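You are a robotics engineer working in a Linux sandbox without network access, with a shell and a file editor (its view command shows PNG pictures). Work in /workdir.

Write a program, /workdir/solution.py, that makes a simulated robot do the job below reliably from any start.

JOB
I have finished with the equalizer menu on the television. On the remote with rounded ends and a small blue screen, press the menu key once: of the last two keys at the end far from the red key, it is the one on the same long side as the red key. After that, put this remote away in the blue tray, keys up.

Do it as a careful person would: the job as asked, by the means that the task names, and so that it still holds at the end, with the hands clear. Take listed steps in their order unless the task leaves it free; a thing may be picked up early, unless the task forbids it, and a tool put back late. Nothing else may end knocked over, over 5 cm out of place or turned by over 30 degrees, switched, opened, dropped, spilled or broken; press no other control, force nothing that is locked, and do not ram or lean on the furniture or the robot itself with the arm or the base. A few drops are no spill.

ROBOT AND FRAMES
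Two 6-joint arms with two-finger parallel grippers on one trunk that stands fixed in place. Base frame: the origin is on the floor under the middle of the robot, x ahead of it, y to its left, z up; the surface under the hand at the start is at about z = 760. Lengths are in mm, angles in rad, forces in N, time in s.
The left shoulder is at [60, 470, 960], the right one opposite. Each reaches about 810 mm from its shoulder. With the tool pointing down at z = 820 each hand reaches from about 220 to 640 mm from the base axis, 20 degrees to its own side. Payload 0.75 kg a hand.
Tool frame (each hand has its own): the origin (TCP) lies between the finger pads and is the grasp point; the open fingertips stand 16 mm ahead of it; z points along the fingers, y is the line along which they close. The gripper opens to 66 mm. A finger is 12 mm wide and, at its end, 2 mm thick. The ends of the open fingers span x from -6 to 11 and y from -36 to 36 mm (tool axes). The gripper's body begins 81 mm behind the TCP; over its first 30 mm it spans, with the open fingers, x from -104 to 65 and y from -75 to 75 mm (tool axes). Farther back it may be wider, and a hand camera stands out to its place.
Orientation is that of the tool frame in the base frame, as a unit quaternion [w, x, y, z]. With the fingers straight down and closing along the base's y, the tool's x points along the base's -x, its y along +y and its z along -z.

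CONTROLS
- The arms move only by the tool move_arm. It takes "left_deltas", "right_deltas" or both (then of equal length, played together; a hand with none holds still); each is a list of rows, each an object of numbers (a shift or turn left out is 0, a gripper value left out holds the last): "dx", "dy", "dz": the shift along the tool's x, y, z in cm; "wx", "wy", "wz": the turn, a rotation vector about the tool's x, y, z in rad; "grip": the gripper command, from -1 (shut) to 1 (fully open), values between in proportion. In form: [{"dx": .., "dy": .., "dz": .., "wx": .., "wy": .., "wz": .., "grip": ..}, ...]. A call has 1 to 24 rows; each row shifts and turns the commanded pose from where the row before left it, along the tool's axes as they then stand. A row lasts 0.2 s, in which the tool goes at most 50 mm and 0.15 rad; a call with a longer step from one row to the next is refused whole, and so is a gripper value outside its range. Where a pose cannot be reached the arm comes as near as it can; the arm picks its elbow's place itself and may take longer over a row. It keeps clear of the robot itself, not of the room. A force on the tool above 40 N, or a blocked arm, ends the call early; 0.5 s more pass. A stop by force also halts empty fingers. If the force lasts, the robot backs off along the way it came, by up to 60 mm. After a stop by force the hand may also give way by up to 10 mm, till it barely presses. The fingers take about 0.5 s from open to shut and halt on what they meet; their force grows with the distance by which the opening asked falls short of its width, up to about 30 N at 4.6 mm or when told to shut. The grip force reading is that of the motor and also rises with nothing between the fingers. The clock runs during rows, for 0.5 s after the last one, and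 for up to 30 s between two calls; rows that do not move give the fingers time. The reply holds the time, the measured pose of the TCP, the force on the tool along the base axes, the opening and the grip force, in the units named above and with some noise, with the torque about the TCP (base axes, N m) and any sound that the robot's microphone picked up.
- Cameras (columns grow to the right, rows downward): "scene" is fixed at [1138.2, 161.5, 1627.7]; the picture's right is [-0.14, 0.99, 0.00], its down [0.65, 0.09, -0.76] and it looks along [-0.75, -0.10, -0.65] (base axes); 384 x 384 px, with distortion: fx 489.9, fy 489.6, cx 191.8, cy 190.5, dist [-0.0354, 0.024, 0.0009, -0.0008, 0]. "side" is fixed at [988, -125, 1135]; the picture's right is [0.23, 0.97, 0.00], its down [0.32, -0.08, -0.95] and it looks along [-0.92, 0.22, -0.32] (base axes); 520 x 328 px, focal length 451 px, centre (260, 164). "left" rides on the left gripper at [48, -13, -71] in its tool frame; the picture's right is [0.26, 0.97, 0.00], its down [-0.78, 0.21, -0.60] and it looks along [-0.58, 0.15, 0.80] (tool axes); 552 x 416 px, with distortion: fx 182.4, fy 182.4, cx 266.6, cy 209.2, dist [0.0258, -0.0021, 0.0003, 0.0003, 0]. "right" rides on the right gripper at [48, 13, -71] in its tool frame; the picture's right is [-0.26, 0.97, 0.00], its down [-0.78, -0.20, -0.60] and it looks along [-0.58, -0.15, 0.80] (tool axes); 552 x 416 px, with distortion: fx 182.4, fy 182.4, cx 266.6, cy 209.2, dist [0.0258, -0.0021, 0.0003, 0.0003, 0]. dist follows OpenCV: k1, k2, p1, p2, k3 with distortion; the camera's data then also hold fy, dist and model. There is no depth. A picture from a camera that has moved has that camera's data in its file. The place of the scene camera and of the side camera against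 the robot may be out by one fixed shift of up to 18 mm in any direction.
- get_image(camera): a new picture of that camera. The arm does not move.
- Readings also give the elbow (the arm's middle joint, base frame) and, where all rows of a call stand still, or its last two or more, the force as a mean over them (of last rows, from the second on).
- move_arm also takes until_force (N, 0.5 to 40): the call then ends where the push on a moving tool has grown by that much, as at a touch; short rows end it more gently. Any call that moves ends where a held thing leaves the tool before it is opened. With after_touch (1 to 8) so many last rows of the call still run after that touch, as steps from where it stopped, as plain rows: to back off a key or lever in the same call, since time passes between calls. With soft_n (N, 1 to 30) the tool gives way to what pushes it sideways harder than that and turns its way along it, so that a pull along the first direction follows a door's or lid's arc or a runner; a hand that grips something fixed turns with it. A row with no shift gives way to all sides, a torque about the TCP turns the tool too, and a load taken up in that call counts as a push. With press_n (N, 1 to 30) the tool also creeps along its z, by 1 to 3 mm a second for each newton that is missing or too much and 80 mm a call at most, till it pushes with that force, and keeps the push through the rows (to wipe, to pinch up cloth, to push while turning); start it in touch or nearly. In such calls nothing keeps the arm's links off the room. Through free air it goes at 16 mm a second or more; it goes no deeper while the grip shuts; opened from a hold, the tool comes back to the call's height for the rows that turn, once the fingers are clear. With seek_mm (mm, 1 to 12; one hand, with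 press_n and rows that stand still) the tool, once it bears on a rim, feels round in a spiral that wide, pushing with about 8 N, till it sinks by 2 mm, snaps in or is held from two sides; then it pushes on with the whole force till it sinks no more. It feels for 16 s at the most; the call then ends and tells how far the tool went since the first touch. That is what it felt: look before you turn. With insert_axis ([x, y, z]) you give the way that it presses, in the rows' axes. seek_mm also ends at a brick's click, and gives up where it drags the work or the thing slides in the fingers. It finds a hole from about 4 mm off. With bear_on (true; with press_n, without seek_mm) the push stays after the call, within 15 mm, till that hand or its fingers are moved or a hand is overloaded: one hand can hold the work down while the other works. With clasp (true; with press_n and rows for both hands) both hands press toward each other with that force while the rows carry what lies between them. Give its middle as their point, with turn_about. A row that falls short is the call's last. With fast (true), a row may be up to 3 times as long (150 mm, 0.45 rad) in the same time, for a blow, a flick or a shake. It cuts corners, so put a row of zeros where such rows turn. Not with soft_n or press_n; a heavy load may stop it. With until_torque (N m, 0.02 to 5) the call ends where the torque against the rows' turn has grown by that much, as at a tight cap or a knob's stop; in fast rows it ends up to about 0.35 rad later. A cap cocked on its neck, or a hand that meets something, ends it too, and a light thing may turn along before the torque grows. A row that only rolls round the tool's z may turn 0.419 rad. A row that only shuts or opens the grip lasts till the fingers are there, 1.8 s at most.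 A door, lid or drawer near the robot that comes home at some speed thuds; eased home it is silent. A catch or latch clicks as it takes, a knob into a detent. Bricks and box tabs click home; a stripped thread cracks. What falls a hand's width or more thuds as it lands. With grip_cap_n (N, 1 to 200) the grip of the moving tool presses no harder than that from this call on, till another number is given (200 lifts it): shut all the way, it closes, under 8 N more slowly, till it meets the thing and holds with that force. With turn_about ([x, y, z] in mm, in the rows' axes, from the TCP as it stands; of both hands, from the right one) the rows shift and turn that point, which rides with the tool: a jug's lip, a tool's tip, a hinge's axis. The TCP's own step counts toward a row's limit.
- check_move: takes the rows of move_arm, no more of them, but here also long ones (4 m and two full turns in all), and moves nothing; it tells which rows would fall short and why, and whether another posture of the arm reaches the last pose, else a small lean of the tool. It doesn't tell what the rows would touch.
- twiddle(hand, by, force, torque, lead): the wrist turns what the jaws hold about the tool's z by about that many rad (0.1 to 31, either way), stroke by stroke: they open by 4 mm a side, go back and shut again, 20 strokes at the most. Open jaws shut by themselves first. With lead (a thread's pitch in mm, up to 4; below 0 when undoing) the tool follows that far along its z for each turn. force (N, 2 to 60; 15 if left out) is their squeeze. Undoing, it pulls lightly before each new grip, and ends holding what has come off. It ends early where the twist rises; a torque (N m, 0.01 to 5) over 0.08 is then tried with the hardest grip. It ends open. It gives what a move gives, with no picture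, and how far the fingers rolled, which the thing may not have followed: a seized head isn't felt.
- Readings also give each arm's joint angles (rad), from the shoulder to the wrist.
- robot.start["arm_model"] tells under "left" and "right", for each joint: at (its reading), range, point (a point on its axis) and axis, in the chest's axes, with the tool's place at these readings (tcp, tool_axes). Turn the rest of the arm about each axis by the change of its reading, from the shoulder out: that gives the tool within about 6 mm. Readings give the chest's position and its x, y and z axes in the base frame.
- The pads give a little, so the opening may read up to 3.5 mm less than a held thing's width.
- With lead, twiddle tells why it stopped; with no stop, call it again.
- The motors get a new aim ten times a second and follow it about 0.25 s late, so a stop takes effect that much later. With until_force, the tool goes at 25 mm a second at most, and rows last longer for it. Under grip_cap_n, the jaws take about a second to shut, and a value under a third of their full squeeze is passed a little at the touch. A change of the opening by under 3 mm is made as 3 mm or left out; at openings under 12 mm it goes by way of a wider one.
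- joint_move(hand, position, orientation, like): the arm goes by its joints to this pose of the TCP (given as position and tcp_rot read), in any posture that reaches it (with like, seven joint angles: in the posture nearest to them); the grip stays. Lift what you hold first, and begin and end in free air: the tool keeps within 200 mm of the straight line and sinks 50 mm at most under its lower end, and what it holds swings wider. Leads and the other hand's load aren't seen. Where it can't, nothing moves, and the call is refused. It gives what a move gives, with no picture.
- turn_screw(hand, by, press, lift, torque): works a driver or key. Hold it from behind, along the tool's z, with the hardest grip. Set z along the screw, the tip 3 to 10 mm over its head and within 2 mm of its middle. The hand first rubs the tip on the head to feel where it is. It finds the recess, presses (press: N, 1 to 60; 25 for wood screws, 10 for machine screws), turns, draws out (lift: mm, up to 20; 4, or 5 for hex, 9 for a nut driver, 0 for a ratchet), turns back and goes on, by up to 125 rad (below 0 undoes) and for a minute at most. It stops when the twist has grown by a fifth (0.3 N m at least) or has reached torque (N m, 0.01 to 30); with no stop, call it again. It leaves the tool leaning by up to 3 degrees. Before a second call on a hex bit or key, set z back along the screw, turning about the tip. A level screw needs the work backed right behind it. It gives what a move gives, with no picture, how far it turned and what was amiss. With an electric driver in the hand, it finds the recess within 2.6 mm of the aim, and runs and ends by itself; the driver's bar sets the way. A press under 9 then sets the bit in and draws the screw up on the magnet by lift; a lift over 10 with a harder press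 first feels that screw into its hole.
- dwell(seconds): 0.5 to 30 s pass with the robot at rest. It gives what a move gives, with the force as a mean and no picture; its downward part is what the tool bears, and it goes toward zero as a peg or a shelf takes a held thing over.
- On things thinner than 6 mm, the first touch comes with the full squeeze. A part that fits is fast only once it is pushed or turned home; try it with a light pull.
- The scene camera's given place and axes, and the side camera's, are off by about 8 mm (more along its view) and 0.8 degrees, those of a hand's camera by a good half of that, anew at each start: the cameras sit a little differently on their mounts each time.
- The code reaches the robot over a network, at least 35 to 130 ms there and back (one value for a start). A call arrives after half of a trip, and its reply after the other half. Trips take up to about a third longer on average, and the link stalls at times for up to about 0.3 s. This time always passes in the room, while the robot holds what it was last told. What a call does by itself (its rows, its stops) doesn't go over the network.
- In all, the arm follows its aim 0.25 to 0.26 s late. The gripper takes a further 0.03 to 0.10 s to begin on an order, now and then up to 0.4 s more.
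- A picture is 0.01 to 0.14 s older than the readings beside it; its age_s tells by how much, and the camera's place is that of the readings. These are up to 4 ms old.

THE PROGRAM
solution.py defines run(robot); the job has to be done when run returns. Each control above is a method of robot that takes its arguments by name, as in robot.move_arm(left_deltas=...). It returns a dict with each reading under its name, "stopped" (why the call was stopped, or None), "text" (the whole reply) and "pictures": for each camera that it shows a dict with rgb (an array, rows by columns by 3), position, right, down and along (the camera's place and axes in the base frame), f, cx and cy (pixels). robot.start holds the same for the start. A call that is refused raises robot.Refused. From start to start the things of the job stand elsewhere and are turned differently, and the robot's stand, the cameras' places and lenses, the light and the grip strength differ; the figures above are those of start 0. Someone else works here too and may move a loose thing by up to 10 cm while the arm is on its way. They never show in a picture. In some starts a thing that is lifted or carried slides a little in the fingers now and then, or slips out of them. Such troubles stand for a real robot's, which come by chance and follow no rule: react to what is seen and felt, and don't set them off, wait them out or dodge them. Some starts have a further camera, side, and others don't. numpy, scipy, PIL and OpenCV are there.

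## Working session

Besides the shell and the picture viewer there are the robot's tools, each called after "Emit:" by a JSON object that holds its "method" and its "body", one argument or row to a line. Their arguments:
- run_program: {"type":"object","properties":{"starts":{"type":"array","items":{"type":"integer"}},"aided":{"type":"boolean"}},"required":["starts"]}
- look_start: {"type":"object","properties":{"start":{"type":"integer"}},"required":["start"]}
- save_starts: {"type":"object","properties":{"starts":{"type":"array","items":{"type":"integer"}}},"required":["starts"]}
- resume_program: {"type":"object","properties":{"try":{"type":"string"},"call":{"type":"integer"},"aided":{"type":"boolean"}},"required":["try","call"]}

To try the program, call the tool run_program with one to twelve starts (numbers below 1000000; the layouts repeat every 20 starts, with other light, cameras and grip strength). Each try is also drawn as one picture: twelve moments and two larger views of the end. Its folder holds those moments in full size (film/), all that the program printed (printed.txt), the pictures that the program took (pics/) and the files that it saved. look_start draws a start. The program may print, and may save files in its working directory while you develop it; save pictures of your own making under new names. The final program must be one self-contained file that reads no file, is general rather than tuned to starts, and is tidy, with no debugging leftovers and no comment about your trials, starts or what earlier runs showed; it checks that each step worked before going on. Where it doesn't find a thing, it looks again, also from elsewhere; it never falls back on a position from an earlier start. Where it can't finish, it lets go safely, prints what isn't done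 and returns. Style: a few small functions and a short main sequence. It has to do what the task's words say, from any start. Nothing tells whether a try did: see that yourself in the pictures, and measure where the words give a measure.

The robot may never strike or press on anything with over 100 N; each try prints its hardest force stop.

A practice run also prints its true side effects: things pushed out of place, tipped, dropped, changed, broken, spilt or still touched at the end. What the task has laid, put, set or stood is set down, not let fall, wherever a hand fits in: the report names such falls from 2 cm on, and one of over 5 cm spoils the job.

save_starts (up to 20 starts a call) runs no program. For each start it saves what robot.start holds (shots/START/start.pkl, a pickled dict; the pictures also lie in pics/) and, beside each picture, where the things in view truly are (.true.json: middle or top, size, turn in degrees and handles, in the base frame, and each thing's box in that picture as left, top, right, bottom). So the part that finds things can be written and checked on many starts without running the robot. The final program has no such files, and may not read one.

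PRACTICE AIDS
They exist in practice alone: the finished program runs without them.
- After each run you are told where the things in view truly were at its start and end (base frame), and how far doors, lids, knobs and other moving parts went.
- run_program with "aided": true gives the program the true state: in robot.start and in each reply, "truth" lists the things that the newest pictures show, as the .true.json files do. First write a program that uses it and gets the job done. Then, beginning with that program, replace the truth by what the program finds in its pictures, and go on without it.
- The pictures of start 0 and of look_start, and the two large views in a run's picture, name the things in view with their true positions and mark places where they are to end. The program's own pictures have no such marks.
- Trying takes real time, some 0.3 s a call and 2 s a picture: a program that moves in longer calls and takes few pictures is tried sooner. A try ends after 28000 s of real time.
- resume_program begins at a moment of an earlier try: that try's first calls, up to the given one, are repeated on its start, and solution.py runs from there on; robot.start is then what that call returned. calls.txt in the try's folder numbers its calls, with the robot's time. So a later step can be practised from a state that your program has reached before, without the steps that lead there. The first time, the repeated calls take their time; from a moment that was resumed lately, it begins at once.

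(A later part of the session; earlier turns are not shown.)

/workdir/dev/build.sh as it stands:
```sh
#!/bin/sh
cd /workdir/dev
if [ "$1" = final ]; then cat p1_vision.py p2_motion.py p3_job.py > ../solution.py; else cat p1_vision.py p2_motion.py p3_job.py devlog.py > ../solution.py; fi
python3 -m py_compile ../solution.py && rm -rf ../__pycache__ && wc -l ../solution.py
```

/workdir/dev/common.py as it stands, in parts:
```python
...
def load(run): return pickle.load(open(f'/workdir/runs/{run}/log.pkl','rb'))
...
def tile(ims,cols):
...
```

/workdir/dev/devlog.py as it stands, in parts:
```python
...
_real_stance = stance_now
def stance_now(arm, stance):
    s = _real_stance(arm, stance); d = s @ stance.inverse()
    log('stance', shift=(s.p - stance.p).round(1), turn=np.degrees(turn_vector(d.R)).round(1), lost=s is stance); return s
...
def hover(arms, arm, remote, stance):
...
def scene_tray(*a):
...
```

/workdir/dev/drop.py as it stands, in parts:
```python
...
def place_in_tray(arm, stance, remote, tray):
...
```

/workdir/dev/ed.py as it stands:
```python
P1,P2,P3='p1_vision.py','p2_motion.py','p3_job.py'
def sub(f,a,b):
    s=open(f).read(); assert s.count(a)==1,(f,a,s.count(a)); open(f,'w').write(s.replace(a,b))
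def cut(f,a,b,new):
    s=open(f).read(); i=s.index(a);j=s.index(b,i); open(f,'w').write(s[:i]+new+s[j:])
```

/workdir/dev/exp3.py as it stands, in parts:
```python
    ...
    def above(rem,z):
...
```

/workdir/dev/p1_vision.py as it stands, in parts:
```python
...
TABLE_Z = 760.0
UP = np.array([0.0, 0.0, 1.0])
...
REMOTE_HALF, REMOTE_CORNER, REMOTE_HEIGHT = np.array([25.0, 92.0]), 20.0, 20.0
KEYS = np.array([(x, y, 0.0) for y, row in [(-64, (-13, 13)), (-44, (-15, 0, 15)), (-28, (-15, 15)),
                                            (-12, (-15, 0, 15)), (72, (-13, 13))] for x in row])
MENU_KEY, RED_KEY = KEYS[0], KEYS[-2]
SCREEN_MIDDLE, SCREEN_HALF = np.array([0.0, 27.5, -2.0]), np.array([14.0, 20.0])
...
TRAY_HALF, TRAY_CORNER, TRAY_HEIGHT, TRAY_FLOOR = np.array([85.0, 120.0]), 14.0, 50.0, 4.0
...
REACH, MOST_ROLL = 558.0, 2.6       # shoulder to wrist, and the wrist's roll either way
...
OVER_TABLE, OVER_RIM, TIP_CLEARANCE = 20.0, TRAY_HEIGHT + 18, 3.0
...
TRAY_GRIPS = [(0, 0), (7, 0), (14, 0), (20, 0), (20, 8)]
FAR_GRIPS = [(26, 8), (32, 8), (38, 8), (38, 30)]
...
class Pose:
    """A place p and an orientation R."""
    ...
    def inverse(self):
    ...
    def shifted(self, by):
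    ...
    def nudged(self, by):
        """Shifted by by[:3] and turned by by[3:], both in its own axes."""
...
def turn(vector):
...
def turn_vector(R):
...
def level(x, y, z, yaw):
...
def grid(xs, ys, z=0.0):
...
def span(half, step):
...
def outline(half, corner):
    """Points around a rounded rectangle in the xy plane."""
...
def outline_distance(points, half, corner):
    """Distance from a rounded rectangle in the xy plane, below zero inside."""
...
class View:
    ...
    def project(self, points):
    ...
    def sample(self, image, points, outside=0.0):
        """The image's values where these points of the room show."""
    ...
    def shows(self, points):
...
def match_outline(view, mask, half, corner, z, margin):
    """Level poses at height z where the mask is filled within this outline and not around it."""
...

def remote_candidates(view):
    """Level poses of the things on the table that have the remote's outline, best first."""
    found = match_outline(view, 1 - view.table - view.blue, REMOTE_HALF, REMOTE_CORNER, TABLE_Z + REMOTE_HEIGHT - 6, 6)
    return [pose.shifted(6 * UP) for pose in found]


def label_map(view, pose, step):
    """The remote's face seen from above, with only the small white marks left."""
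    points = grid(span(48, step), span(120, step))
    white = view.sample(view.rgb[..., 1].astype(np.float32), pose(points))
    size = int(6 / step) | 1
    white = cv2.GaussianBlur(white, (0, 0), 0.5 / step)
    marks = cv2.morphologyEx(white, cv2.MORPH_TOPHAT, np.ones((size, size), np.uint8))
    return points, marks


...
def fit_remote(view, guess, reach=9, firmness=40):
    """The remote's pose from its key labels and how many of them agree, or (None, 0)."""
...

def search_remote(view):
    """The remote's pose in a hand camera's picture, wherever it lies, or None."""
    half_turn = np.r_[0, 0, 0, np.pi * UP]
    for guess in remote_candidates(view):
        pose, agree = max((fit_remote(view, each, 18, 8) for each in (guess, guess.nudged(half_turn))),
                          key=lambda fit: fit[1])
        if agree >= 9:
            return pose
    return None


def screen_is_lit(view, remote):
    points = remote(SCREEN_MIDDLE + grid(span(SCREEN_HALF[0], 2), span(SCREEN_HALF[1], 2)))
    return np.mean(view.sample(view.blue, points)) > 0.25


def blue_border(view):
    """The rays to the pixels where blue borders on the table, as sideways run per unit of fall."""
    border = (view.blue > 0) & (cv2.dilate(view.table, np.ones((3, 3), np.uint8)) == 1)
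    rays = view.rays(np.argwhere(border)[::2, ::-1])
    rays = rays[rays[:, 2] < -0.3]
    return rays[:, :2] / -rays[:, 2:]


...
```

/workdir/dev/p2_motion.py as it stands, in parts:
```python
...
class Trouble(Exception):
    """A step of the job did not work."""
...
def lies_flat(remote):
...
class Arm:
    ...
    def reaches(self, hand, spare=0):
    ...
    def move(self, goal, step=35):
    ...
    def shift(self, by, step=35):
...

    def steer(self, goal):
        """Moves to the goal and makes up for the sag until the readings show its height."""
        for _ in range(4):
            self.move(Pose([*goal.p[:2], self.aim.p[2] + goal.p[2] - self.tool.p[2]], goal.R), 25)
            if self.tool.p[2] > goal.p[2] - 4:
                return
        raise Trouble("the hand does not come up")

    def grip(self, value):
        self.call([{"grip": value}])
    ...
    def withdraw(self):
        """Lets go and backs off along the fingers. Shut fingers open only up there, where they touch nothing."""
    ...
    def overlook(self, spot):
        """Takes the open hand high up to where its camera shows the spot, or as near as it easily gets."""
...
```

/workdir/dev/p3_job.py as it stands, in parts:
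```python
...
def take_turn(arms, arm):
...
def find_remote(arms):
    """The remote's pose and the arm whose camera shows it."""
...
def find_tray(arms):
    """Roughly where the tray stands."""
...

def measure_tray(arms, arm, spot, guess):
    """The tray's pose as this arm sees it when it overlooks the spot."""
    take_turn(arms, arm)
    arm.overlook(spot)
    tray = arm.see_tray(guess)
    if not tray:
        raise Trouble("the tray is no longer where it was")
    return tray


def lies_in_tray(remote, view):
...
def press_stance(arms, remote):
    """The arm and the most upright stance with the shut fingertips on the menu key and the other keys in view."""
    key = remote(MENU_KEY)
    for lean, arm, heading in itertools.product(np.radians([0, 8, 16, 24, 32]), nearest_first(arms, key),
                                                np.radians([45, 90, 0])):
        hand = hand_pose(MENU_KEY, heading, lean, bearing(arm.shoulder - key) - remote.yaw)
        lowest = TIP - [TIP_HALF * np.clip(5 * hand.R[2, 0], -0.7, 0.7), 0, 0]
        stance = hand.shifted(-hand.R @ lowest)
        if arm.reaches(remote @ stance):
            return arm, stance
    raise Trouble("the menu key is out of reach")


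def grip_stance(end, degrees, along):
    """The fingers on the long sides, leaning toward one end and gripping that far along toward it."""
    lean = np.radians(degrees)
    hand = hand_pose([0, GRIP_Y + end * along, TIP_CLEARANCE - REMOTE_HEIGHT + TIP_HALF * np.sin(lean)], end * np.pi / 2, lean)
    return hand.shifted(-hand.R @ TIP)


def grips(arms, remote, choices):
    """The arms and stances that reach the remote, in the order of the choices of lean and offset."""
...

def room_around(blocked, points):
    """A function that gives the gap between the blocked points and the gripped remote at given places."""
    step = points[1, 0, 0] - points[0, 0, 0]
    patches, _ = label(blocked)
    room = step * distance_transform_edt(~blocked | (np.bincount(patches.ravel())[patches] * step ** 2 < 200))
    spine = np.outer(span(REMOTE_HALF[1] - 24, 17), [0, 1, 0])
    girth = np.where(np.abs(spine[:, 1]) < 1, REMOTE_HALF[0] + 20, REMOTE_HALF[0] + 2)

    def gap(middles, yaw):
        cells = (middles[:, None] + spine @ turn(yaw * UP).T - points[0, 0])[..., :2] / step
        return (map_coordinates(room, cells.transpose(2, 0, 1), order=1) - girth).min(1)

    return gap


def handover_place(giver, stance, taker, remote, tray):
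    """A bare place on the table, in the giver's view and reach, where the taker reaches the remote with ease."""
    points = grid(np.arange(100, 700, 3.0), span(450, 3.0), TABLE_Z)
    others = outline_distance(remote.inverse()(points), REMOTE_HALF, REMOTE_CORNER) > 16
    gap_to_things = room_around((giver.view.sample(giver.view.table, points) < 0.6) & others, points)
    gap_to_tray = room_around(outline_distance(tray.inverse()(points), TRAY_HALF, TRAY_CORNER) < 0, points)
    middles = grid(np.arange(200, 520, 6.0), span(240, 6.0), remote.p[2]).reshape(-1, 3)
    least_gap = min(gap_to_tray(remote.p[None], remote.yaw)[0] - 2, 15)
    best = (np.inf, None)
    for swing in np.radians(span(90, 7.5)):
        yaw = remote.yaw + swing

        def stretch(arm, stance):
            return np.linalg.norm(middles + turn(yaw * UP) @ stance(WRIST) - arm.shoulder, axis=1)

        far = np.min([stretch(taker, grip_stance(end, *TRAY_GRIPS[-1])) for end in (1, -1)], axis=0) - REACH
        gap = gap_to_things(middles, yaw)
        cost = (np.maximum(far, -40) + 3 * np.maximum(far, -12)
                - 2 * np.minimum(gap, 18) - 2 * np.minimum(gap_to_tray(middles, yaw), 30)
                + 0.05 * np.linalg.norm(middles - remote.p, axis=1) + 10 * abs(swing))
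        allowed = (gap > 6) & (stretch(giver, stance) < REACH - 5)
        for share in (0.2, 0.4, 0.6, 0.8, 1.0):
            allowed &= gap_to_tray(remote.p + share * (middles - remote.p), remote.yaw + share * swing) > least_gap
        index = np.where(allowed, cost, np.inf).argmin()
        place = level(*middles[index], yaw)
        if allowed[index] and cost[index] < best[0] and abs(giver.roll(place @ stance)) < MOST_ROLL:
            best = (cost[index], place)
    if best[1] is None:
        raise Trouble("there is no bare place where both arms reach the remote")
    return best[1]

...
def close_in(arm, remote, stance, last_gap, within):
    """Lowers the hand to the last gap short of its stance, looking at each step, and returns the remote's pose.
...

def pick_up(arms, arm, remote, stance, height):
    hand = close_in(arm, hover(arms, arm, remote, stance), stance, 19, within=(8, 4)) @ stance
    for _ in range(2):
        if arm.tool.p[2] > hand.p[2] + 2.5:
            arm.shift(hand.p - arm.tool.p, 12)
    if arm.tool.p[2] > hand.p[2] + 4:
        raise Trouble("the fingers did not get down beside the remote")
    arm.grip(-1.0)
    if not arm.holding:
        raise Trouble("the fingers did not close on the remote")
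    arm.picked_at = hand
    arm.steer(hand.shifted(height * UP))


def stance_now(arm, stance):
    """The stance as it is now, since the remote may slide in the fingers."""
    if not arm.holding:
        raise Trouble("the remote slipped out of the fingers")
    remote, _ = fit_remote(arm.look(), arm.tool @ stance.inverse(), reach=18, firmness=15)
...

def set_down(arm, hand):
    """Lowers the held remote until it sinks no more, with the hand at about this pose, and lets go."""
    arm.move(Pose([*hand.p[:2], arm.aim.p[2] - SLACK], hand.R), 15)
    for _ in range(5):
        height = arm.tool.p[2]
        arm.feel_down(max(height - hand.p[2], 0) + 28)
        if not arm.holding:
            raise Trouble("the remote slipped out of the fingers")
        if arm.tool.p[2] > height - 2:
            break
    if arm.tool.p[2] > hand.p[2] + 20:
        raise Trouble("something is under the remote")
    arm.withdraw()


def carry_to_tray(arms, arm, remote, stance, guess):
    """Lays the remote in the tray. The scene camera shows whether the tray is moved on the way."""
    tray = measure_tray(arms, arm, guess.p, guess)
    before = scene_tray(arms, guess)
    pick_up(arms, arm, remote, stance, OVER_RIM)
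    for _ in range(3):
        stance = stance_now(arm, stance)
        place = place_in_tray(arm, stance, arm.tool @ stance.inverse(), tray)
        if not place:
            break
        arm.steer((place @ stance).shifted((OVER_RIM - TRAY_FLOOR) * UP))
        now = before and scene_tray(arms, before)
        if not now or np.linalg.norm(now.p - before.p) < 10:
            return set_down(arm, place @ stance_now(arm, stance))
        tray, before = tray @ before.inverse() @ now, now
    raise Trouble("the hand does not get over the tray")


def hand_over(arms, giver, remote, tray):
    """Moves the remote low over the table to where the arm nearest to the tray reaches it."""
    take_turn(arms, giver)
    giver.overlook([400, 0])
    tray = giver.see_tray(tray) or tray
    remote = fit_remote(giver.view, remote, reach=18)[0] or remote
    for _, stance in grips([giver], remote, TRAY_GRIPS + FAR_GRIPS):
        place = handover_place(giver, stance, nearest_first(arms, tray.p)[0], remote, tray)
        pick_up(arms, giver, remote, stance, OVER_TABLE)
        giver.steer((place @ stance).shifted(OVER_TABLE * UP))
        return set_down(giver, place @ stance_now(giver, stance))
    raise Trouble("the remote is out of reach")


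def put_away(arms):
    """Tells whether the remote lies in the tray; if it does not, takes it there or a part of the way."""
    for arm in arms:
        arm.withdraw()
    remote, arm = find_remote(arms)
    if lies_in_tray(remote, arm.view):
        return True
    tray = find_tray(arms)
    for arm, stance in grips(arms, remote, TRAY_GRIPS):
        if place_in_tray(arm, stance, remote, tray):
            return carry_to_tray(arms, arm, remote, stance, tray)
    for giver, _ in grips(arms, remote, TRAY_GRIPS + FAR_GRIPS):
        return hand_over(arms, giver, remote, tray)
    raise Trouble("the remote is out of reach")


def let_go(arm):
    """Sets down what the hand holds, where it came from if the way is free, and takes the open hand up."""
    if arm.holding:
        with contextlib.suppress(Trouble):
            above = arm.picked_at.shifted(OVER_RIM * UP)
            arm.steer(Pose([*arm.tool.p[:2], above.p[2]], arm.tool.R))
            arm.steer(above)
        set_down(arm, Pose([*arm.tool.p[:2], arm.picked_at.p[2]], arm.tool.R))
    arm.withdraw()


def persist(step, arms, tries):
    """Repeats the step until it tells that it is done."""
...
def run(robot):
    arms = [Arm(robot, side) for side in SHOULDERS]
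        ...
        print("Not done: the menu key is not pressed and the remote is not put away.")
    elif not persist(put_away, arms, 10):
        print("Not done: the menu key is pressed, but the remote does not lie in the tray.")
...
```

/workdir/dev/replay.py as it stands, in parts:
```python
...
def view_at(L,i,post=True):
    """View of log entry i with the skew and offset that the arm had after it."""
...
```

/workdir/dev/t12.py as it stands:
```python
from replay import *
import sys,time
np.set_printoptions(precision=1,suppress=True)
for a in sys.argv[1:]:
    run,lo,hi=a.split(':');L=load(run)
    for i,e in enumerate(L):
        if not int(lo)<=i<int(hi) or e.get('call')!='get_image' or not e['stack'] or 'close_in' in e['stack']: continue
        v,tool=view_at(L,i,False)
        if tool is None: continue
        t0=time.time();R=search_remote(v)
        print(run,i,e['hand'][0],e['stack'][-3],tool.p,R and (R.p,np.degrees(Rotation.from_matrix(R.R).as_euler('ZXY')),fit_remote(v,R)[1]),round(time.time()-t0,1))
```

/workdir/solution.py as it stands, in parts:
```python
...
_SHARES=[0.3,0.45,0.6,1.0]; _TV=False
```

View /workdir/dev/z.png

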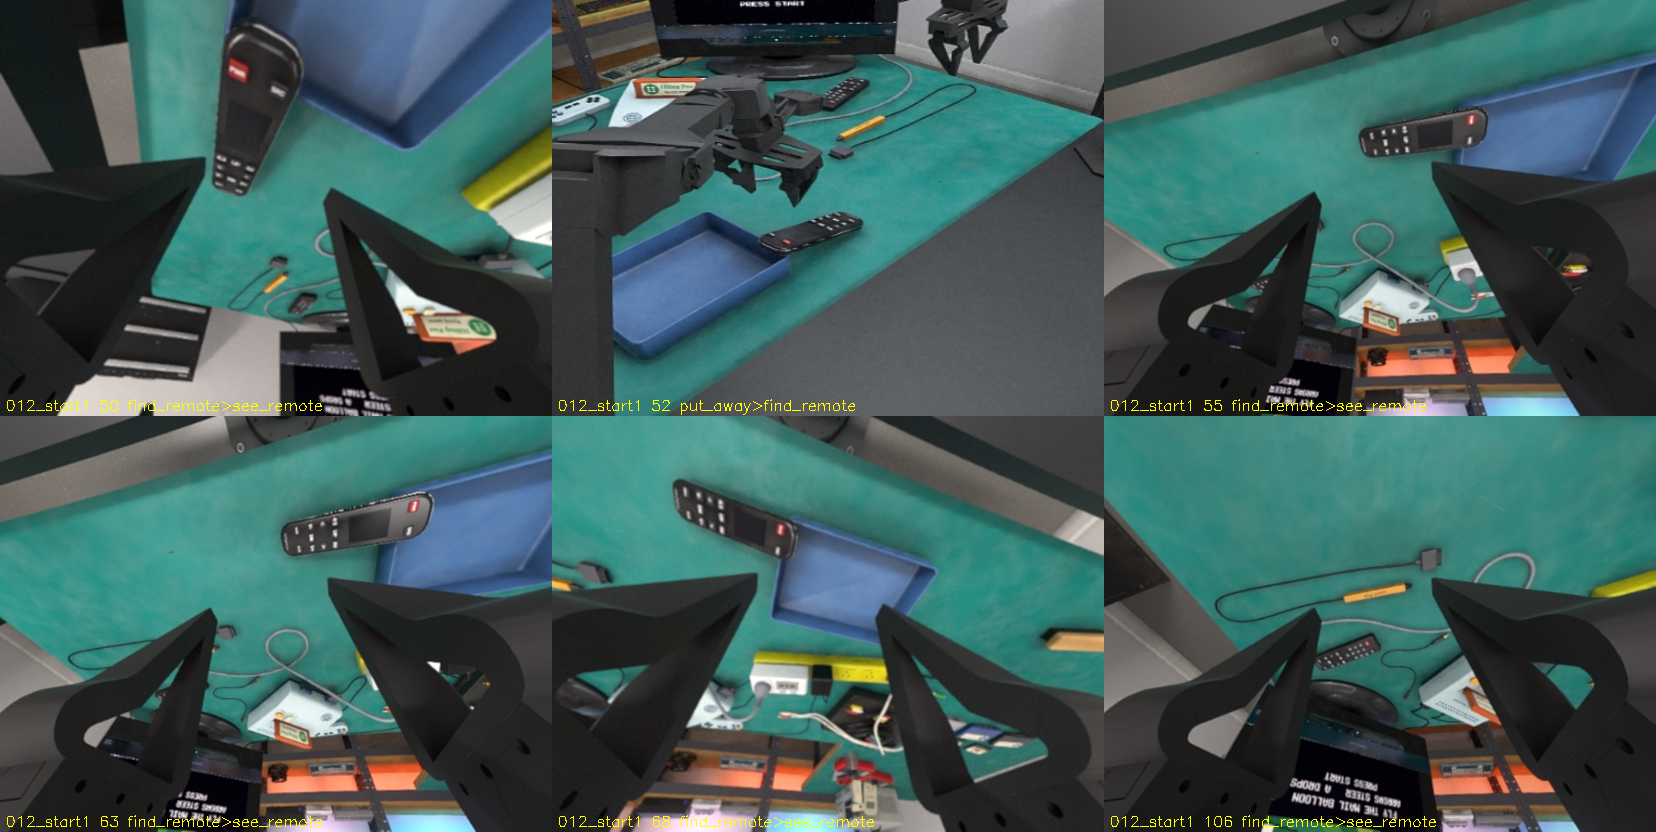

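```bash
cd /workdir/dev; python3 - <<'E'
from ed import *
cut(P1,'def search_remote','def screen_is_lit','''def has_screen_and_red_key(view, remote):
    """Tells the remote from others with rows of keys: its red key, and no labels where its screen is."""
    patch = remote(RED_KEY + grid(span(6, 1.5), span(4.5, 1.5)))
    red, green = (view.sample(view.rgb[..., channel].astype(np.float32), patch) for channel in (0, 1))
    points, marks = label_map(view, remote, 1.0)
    screen = np.all(np.abs(points - SCREEN_MIDDLE)[..., :2] < SCREEN_HALF, -1)
    bare = screen_is_lit(view, remote) or np.mean(marks[screen] > 25) < 0.04
    return bare and (np.mean(red > 1.3 * green + 15) > 0.25 or not view.shows(patch).all())


def search_remote(view):
    """The remote's pose in a hand camera's picture, lying flat or leaning on something, or None."""
    spots = remote_candidates(view)
    for pitches, spot in itertools.product([(0.0,), (0.33, -0.33)], spots):
        sight = spot.p - view.camera.p
        guesses = [spot.shifted(95 * abs(pitch) * sight / sight[2]).nudged(np.r_[0, 0, 0, yaw * UP])
                   .nudged([0, 0, 0, pitch, 0, 0]) for pitch in pitches for yaw in (0, np.pi)]
        pose, agree = max((fit_remote(view, guess, 18, 8) for guess in guesses), key=lambda fit: fit[1])
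        if agree >= 9 and pose.p[2] > TABLE_Z - 5 and has_screen_and_red_key(view, pose):
            return pose
    return None


''')
E
python3 t12.py 012_start1:44:110 012_start9:44:56 012_start11:70:95 012_start12:68:82 012_start14:100:112
```

```text
012_start1 50 l find_remote [345.1  34.4 905.1] None 4.9
012_start1 51 r find_remote [ 329.4 -329.  1009.5] None 6.5
012_start1 55 r find_remote [ 279.1  -56.1 1013. ] (array([316.9,  -2. , 810.4]), array([-0.9, 19.4, -0.3]), 12) 4.0
012_start1 57 r find_remote [ 427.7 -441.9 1006.1] None 6.1
012_start1 59 r find_remote [ 400.8 -148.2 1015.1] None 4.2
012_start1 61 r find_remote [ 430.8 -496.  1004.4] None 6.2
012_start1 63 r find_remote [ 300.6 -103.5 1012.9] (array([320. ,  -1.1, 811.7]), array([-0.8, 19.4, -0.2]), 12) 5.1
012_start1 65 r find_remote [ 430.1 -179.2 1014.3] None 3.2
012_start1 68 l find_remote [ 298.5  103.7 1015.5] (array([315. , -14.5, 810.8]), array([-0.8, 18. , -0.3]), 12) 3.8
012_start1 70 l find_remote [ 427.6  179.6 1014. ] None 4.1
012_start1 73 r find_remote [ 303.2 -328.4 1007.9] None 6.9
012_start1 75 r find_remote [ 426.7 -326.4 1011. ] None 6.7
012_start1 78 l find_remote [ 300.9  332.3 1006.3] None 4.1
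012_start1 80 l find_remote [ 424.1  332.1 1012.5] None 4.0
012_start1 81 r find_remote [ 331.9 -325.8 1006.9] None 6.3
012_start1 82 l find_remote [ 425.2  332.2 1012.7] None 4.1
012_start1 86 r find_remote [ 429.3 -442.  1012.2] None 6.1
012_start1 88 r find_remote [ 281.   -52.3 1011.4] (array([316.8,  -2. , 810.5]), array([-0.8, 19.2, -0.2]), 12) 4.2
012_start1 90 r find_remote [ 428.3 -486.8 1010.5] None 5.9
012_start1 92 r find_remote [ 426.6 -401.5 1012.3] None 7.1
012_start1 94 r find_remote [ 298.1 -102.4 1012.7] (array([319.8,  -0.9, 811.9]), array([-0.9, 19.5, -0.1]), 12) 4.7
012_start1 96 r find_remote [ 427.7 -177.3 1014. ] None 3.5
012_start1 99 l find_remote [ 300.5  104.2 1015.9] (array([315. , -14.1, 811.3]), array([-0.8, 18.1, -0.1]), 12) 3.4
012_start1 101 l find_remote [ 428.   183.3 1014.7] None 3.3
012_start1 104 r find_remote [ 303.3 -328.  1010.5] None 6.9
012_start1 106 r find_remote [ 428.2 -328.6 1013.8] None 8.3
012_start1 109 l find_remote [ 327.1  330.  1008.2] None 4.3
012_start9 50 l find_remote [369.5 104.3 909.5] None 5.9
012_start9 51 r find_remote [ 330.8 -328.9 1008.6] None 7.8
012_start9 54 l find_remote [312.8 147.9 998.9] (array([410. , 147.2, 807.3]), array([  6.1, -13.5,   1.8]), 12) 1.2
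012_start11 73 l stance_now [338.3 -39.7 849.1] None 6.5
012_start11 80 l find_remote [380.9  50.3 896.8] None 6.2
012_start11 81 r find_remote [ 330.4 -328.6 1009.3] None 7.6
012_start11 84 l find_remote [341.7  91.9 992.2] None 5.3
012_start11 86 l find_remote [ 331.7  655.9 1004.2] None 3.6
012_start11 88 l find_remote [ 357.2  108.  1007. ] None 6.6
012_start11 90 l find_remote [419.4 240.2 997.1] None 5.4
012_start11 93 r find_remote [ 298.8 -103.6 1015.5] None 4.5
012_start12 73 l stance_now [336.5 -52.2 853.2] None 4.7
012_start12 80 l find_remote [362.9  11.7 902.7] (array([344.9, -32.2, 783.2]), array([43.8, -0.7, -0.2]), 12) 2.1
012_start14 102 l find_remote [391.9  70.7 902.8] None 4.7
012_start14 103 r find_remote [ 330.3 -329.1 1006.4] None 6.9
012_start14 106 l find_remote [318.1  80.6 994. ] (array([385.4, 104.6, 808. ]), array([ -0.8, -14.1,   0.3]), 12) 1.3
012_start14 110 l measure_tray [367.7 118.  995.6] (array([386.8, 105.6, 808.3]), array([ -1. , -14.4,  -0.1]), 12) 1.3
```

```bash
cd /workdir/dev; cat > t13.py <<'E'
from replay import *
import sys
ims=[]
for a in sys.argv[1:]:
    run,i=a.split(':');L=load(run);v,tool=view_at(L,int(i),False)
    im=v.rgb[:,:,::-1].copy()
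    for k,g in enumerate(remote_candidates(v)):
        cv2.polylines(im,[v.project(g(outline(REMOTE_HALF,REMOTE_CORNER)-6*UP)).astype(np.int32)],True,[(0,255,255),(0,128,255),(0,0,255),(255,0,255)][k],1)
    R=search_remote(v)
    if R:
        for p in v.project(R(KEYS)): cv2.circle(im,tuple(p.round().astype(int)),2,(0,255,0),1)
    ims.append(im[:300,60:500])
cv2.imwrite('z.png',tile(ims,3))
E
python3 t13.py 012_start11:80 012_start11:84 012_start11:88 012_start9:50 012_start14:102 012_start1:50
```

```text
(no output)
```

View /workdir/dev/z.png

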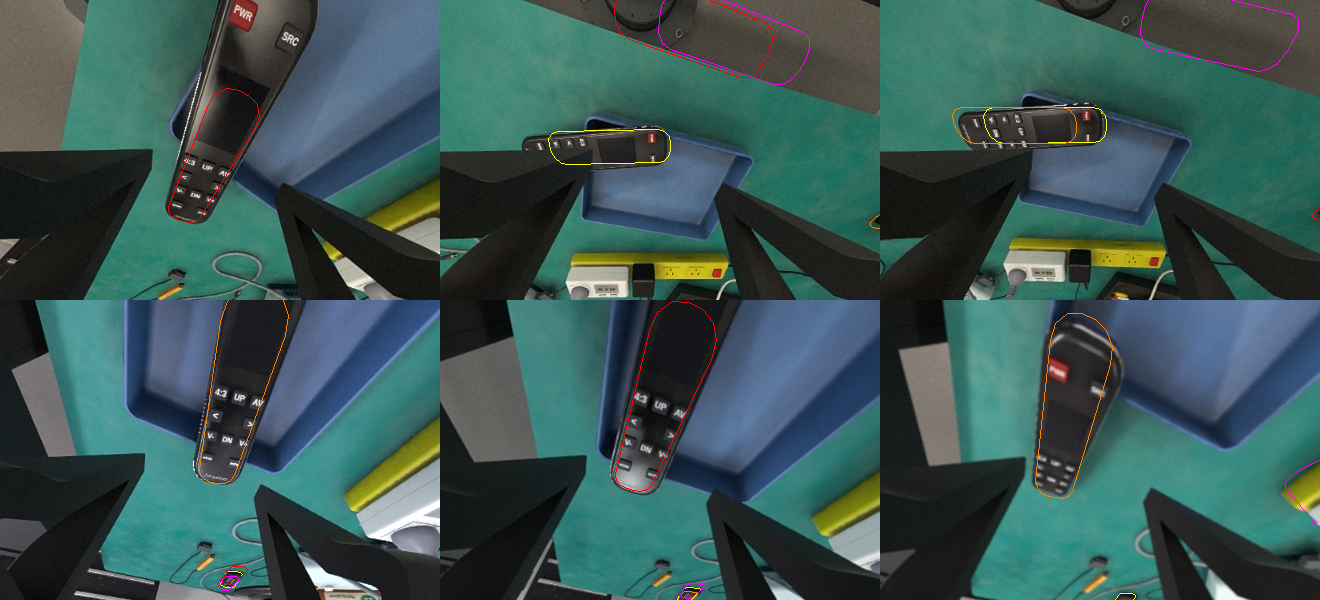

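```bash
cd /workdir/dev; python3 - <<'E'
from ed import *
cut(P1,'def remote_candidates','def label_map','''def remote_candidates(view, raised=0.0):
    """Level poses, that far above the table, of the things that have the remote's outline, best first."""
    flank = TABLE_Z + raised + REMOTE_HEIGHT - 6
    return [pose.shifted(6 * UP)
            for pose in match_outline(view, 1 - view.table - view.blue, REMOTE_HALF, REMOTE_CORNER, flank, 6)]


''')
cut(P1,'def search_remote','def screen_is_lit','''def search_remote(view):
    """The remote's pose in a hand camera's picture, be it flat on the table, leaning or on the rim, or None."""
    for raised, pitches in [(0, [0]), (30, [0.3, -0.3]), (TRAY_HEIGHT, [0])]:
        for spot in remote_candidates(view, raised):
            guesses = [Pose(spot.p, spot.R @ turn([pitch, 0, 0]) @ turn(yaw * UP))
                       for pitch in pitches for yaw in (0, np.pi)]
            pose, agree = max((fit_remote(view, guess, 18, 8) for guess in guesses), key=lambda fit: fit[1])
            if agree >= 9 and pose.p[2] > TABLE_Z - 5 and has_screen_and_red_key(view, pose):
                return pose
    return None


''')
# order: screen_is_lit before its user
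s=open(P1).read();i=s.index('def screen_is_lit');j=s.index('def blue_border');f=s[i:j];s=s[:i]+s[j:];k=s.index('def has_screen');open(P1,'w').write(s[:k]+f+s[k:])

cut(P2,'    def steer','    def grip','''    def steer(self, goal):
        """Moves to the goal and makes up for the sag until the readings show at least its height."""
        for _ in range(4):
            self.move(Pose([*goal.p[:2], self.aim.p[2] + max(goal.p[2] - self.tool.p[2], 0)], goal.R), 25)
            if self.tool.p[2] > goal.p[2] - 4:
                return
        raise Trouble("the hand does not come up")

''')
sub(P3,'''            if arm.reaches(remote @ stance):
                yield arm, stance''','''            if arm.reaches(remote @ stance) and arm.reaches(level(*remote.p, remote.yaw) @ stance):
                yield arm, stance''')
sub(P3,'def room_around','''def over_tray(remote, tray):
    return outline_distance(tray.inverse()(remote.p), TRAY_HALF, TRAY_CORNER) < 0


def carry_height(remote, place, tray):
    """Low where no rim is in the way."""
    return OVER_TABLE if lies_flat(remote) and over_tray(remote, tray) == over_tray(place, tray) else OVER_RIM


def room_around''')
sub(P3,'span(240, 6.0), remote.p[2])','span(240, 6.0), TABLE_Z + REMOTE_HEIGHT)')
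sub(P3,'''        gap = gap_to_things(middles, yaw)
        cost = (np.maximum(far, -40) + 3 * np.maximum(far, -12)
                - 2 * np.minimum(gap, 18) - 2 * np.minimum(gap_to_tray(middles, yaw), 30)
                + 0.05 * np.linalg.norm(middles - remote.p, axis=1) + 10 * abs(swing))
        allowed = (gap > 6) & (stretch(giver, stance) < REACH - 5)
        for share in (0.2, 0.4, 0.6, 0.8, 1.0):
''','''        gap, tray_gap = gap_to_things(middles, yaw), gap_to_tray(middles, yaw)
        cost = (np.maximum(far, -40) + 3 * np.maximum(far, -12) - 2 * np.minimum(gap, 18) - 2 * np.minimum(tray_gap, 30)
                + 0.05 * np.linalg.norm(middles - remote.p, axis=1) + 10 * abs(swing))
        allowed = (gap > 6) & (tray_gap > 12) & (stretch(giver, stance) < REACH - 5)
        for share in (0.2, 0.4, 0.6, 0.8):
''')
cut(P3,'def pick_up','def stance_now','''def pick_up(arms, arm, remote, stance, height):
    """Grips the remote and lifts it that high over the table. Returns the z at which its key tops are carried."""
    remote = close_in(arm, hover(arms, arm, remote, stance), stance, 19, within=(8, 4))
    arm.picked_at = hand = remote @ stance
    for _ in range(2):
        if arm.tool.p[2] > hand.p[2] + 2.5:
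            arm.shift(hand.p - arm.tool.p, 12)
    if arm.tool.p[2] > hand.p[2] + 4:
        raise Trouble("the fingers did not get down beside the remote")
    arm.grip(-1.0)
    if not arm.holding:
        raise Trouble("the fingers did not close on the remote")
    z = height + (remote.p[2] if lies_flat(remote) else TABLE_Z + REMOTE_HEIGHT)
    arm.steer(hand.shifted((z - remote.p[2]) * UP))
    return z


''')
sub(P3,'def set_down','''def carry(arm, stance, place, z):
    """Takes the held remote level over the place and returns the stance."""
    stance = stance_now(arm, stance)
    held = arm.tool @ stance.inverse()
    if held.tilt > 0.09 or held.p[2] < z - 8:
        arm.steer(level(*held.p[:2], z, held.yaw) @ stance)
    arm.steer(level(*place.p[:2], z, place.yaw) @ stance)
    return stance


def set_down''')
cut(P3,'def carry_to_tray','def hand_over','''def carry_to_tray(arms, arm, remote, stance, guess):
    """Lays the remote in the tray, coming in over an end. The scene camera shows whether the tray is moved meanwhile."""
    tray = measure_tray(arms, arm, guess)
    before = scene_tray(arms, guess)
    z = pick_up(arms, arm, remote, stance, carry_height(remote, tray, tray))
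    for _ in range(3):
        held = arm.tool @ stance.inverse()
        place = place_in_tray(arm, stance, held, tray)
        if not place:
            break
        gate = place.nudged([0, np.copysign(TRAY_HALF[1] + 30, place.inverse()(held.p)[1]), 0, 0, 0, 0])
        if not over_tray(held, tray) and arm.reaches(gate @ stance, spare=15):
            stance = carry(arm, stance, gate, z)
        stance = carry(arm, stance, place, z)
        now = before and scene_tray(arms, before)
        if not now or np.linalg.norm(now.p - before.p) < 10:
            return set_down(arm, place @ stance_now(arm, stance))
        tray, before = tray @ before.inverse() @ now, now
    raise Trouble("the hand does not get over the tray")


''')
sub(P3,'''def measure_tray(arms, arm, spot, guess):
    """The tray's pose as this arm sees it when it overlooks the spot."""
    take_turn(arms, arm)
    arm.overlook(spot)''','''def measure_tray(arms, arm, guess):
    """The tray's pose as this arm sees it from above."""
    take_turn(arms, arm)
    arm.overlook(guess.p)''')
sub(P3,'''        pick_up(arms, giver, remote, stance, OVER_TABLE)
        giver.steer((place @ stance).shifted(OVER_TABLE * UP))
''','''        z = pick_up(arms, giver, remote, stance, carry_height(remote, place, tray))
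        stance = carry(giver, stance, place, z)
''')
cut(P3,'def put_away','def let_go','''def put_away(arms):
    """Takes the remote to the tray or a part of the way, and tells whether it has been laid in it.

    A remote that fell into the tray is taken up again and laid down in its middle.
    """
    for arm in arms:
        arm.withdraw()
    remote, _ = find_remote(arms)
    tray = find_tray(arms)
    for arm, stance in grips(arms, remote, TRAY_GRIPS):
        if place_in_tray(arm, stance, remote, tray):
            carry_to_tray(arms, arm, remote, stance, tray)
            remote, witness = find_remote(arms)
            return lies_in_tray(remote, witness.view)
    for giver, _ in grips(arms, remote, TRAY_GRIPS + FAR_GRIPS):
        hand_over(arms, giver, remote, tray)
        return False
    raise Trouble("the remote is out of reach")


''')
sub(P3,'persist(put_away, arms, 10)','persist(put_away, arms, 14)')
E
python3 t12.py 012_start1:50:51 012_start9:44:56 012_start11:80:95 012_start14:100:112 012_start1:106:107
cat > t14.py <<'E'
from replay import *
import sys,os
orig=has_screen_and_red_key;bad=[]
def has_screen_and_red_key(view,remote):
    patch = remote(RED_KEY + grid(span(6, 1.5), span(4.5, 1.5)))
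    red, green = (view.sample(view.rgb[..., c].astype(np.float32), patch) for c in (0, 1))
    points, marks = label_map(view, remote, 1.0)
    screen = np.all(np.abs(points - SCREEN_MIDDLE)[..., :2] < SCREEN_HALF, -1)
    r=orig(view,remote);S.append((screen_is_lit(view,remote),np.mean(marks[screen]>25),np.mean(red>1.3*green+15),view.shows(patch).all(),r));return r
S=[];miss=0;n=0
for d in sorted(glob.glob('/workdir/runs/01[01]_start*')):
    run=os.path.basename(d);L=load(run)
    for i,e in enumerate(L):
        if e.get('call')=='get_image' and e['hand'] and e['stack'] and ('find_remote' in e['stack'] or 'hover' in e['stack']):
            v,tool=view_at(L,i,False);k=len(S);R=search_remote(v);n+=1
            if not R or not S[k][-1]: print(run,i,R and R.p,S[k:])
S=np.array(S,float);print(n,'unlit marks',np.percentile(S[S[:,0]==0,1],[50,90,99,100]),'red',np.percentile(S[S[:,3]==1,2],[0,1,10,50]))
E
python3 t14.py
```

```text
012_start1 50 l find_remote [345.1  34.4 905.1] (array([323.2,  -6.2, 809. ]), array([ 0.1, 18.6, -0.5]), 12) 6.1
012_start9 50 l find_remote [369.5 104.3 909.5] (array([382.4, 131.3, 810.6]), array([  6.2, -16. ,   2.7]), 10) 7.5
012_start9 51 r find_remote [ 330.8 -328.9 1008.6] None 9.0
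012_start9 54 l find_remote [312.8 147.9 998.9] (array([410. , 147.2, 807.3]), array([  6.1, -13.5,   1.8]), 12) 1.3
012_start11 80 l find_remote [380.9  50.3 896.8] (array([385.7,  36.4, 829.8]), array([18.1,  0.3,  0.4]), 11) 8.9
012_start11 81 r find_remote [ 330.4 -328.6 1009.3] None 9.7
012_start11 84 l find_remote [341.7  91.9 992.2] None 7.4
012_start11 86 l find_remote [ 331.7  655.9 1004.2] None 6.2
012_start11 88 l find_remote [ 357.2  108.  1007. ] None 9.1
012_start11 90 l find_remote [419.4 240.2 997.1] None 7.8
012_start11 93 r find_remote [ 298.8 -103.6 1015.5] None 5.8
012_start14 102 l find_remote [391.9  70.7 902.8] (array([388.4,  89.8, 814.2]), array([ -0.6, -15.5,   0.2]), 10) 6.5
012_start14 103 r find_remote [ 330.3 -329.1 1006.4] None 8.0
012_start14 106 l find_remote [318.1  80.6 994. ] (array([385.4, 104.6, 808. ]), array([ -0.8, -14.1,   0.3]), 12) 1.4
012_start14 110 l measure_tray [367.7 118.  995.6] (array([386.8, 105.6, 808.3]), array([ -1. , -14.4,  -0.1]), 12) 1.5
012_start1 106 r find_remote [ 428.2 -328.6 1013.8] None 10.2Traceback (most recent call last):
  File "/workdir/dev/t14.py", line 16, in <module>
    if not R or not S[k][-1]: print(run,i,R and R.p,S[k:])
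                    ~^^^
IndexError: list index out of range
```

```bash
cd /workdir/dev; sed -i 's/^S=\[\];miss=0;n=0/import replay;replay.has_screen_and_red_key=has_screen_and_red_key\nS=[];miss=0;n=0/' t14.py; python3 t14.py
```

```text
010_start14 1 None []
010_start19 4 [ 338.46 -112.58  780.96] [(np.False_, np.float64(0.04351851851851852), np.float64(0.0), np.True_, np.False_), (np.False_, np.float64(0.0), np.float64(0.0), np.False_, True)]
011_start101 1 None []
011_start108 1 None []
011_start115 1 None []
130 unlit marks [0.   0.01 0.03 0.04] red [0.   0.46 0.65 0.76]
```

```bash
cd /workdir/dev; sed -i 's/np.mean(marks\[screen\] > 25) < 0.04/np.mean(marks[screen] > 25) < 0.05/' p1_vision.py; cat > drop.py <<'E'

# ---- drop probe
_real_carry = carry; _LEGS = []
def carry(arm, stance, place, z):
    if z > TABLE_Z + 70:
        _LEGS.append(1)
        share = _SHARES[int(round(arm.robot.start['right_position'][0])) % len(_SHARES)] - (len(_LEGS) - 1)
        if 0 < share <= 1:
            goal = level(*place.p[:2], z, place.yaw) @ stance; t = arm.tool
            arm.steer(Pose(t.p + share * (goal.p - t.p), turn(share * turn_vector(goal.R @ t.R.T)) @ t.R))
            arm.grip(0.62); arm.grip(-1.0)
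            raise Trouble('dropped at %.2f of leg %d' % (share, len(_LEGS)))
    return _real_carry(arm, stance, place, z)
E
./build.sh; (cat drop.py; echo '_SHARES=[0.5,0.8,1.35,1.9]; _TV=False') >> ../solution.py
```

```text
958 ../solution.py
```

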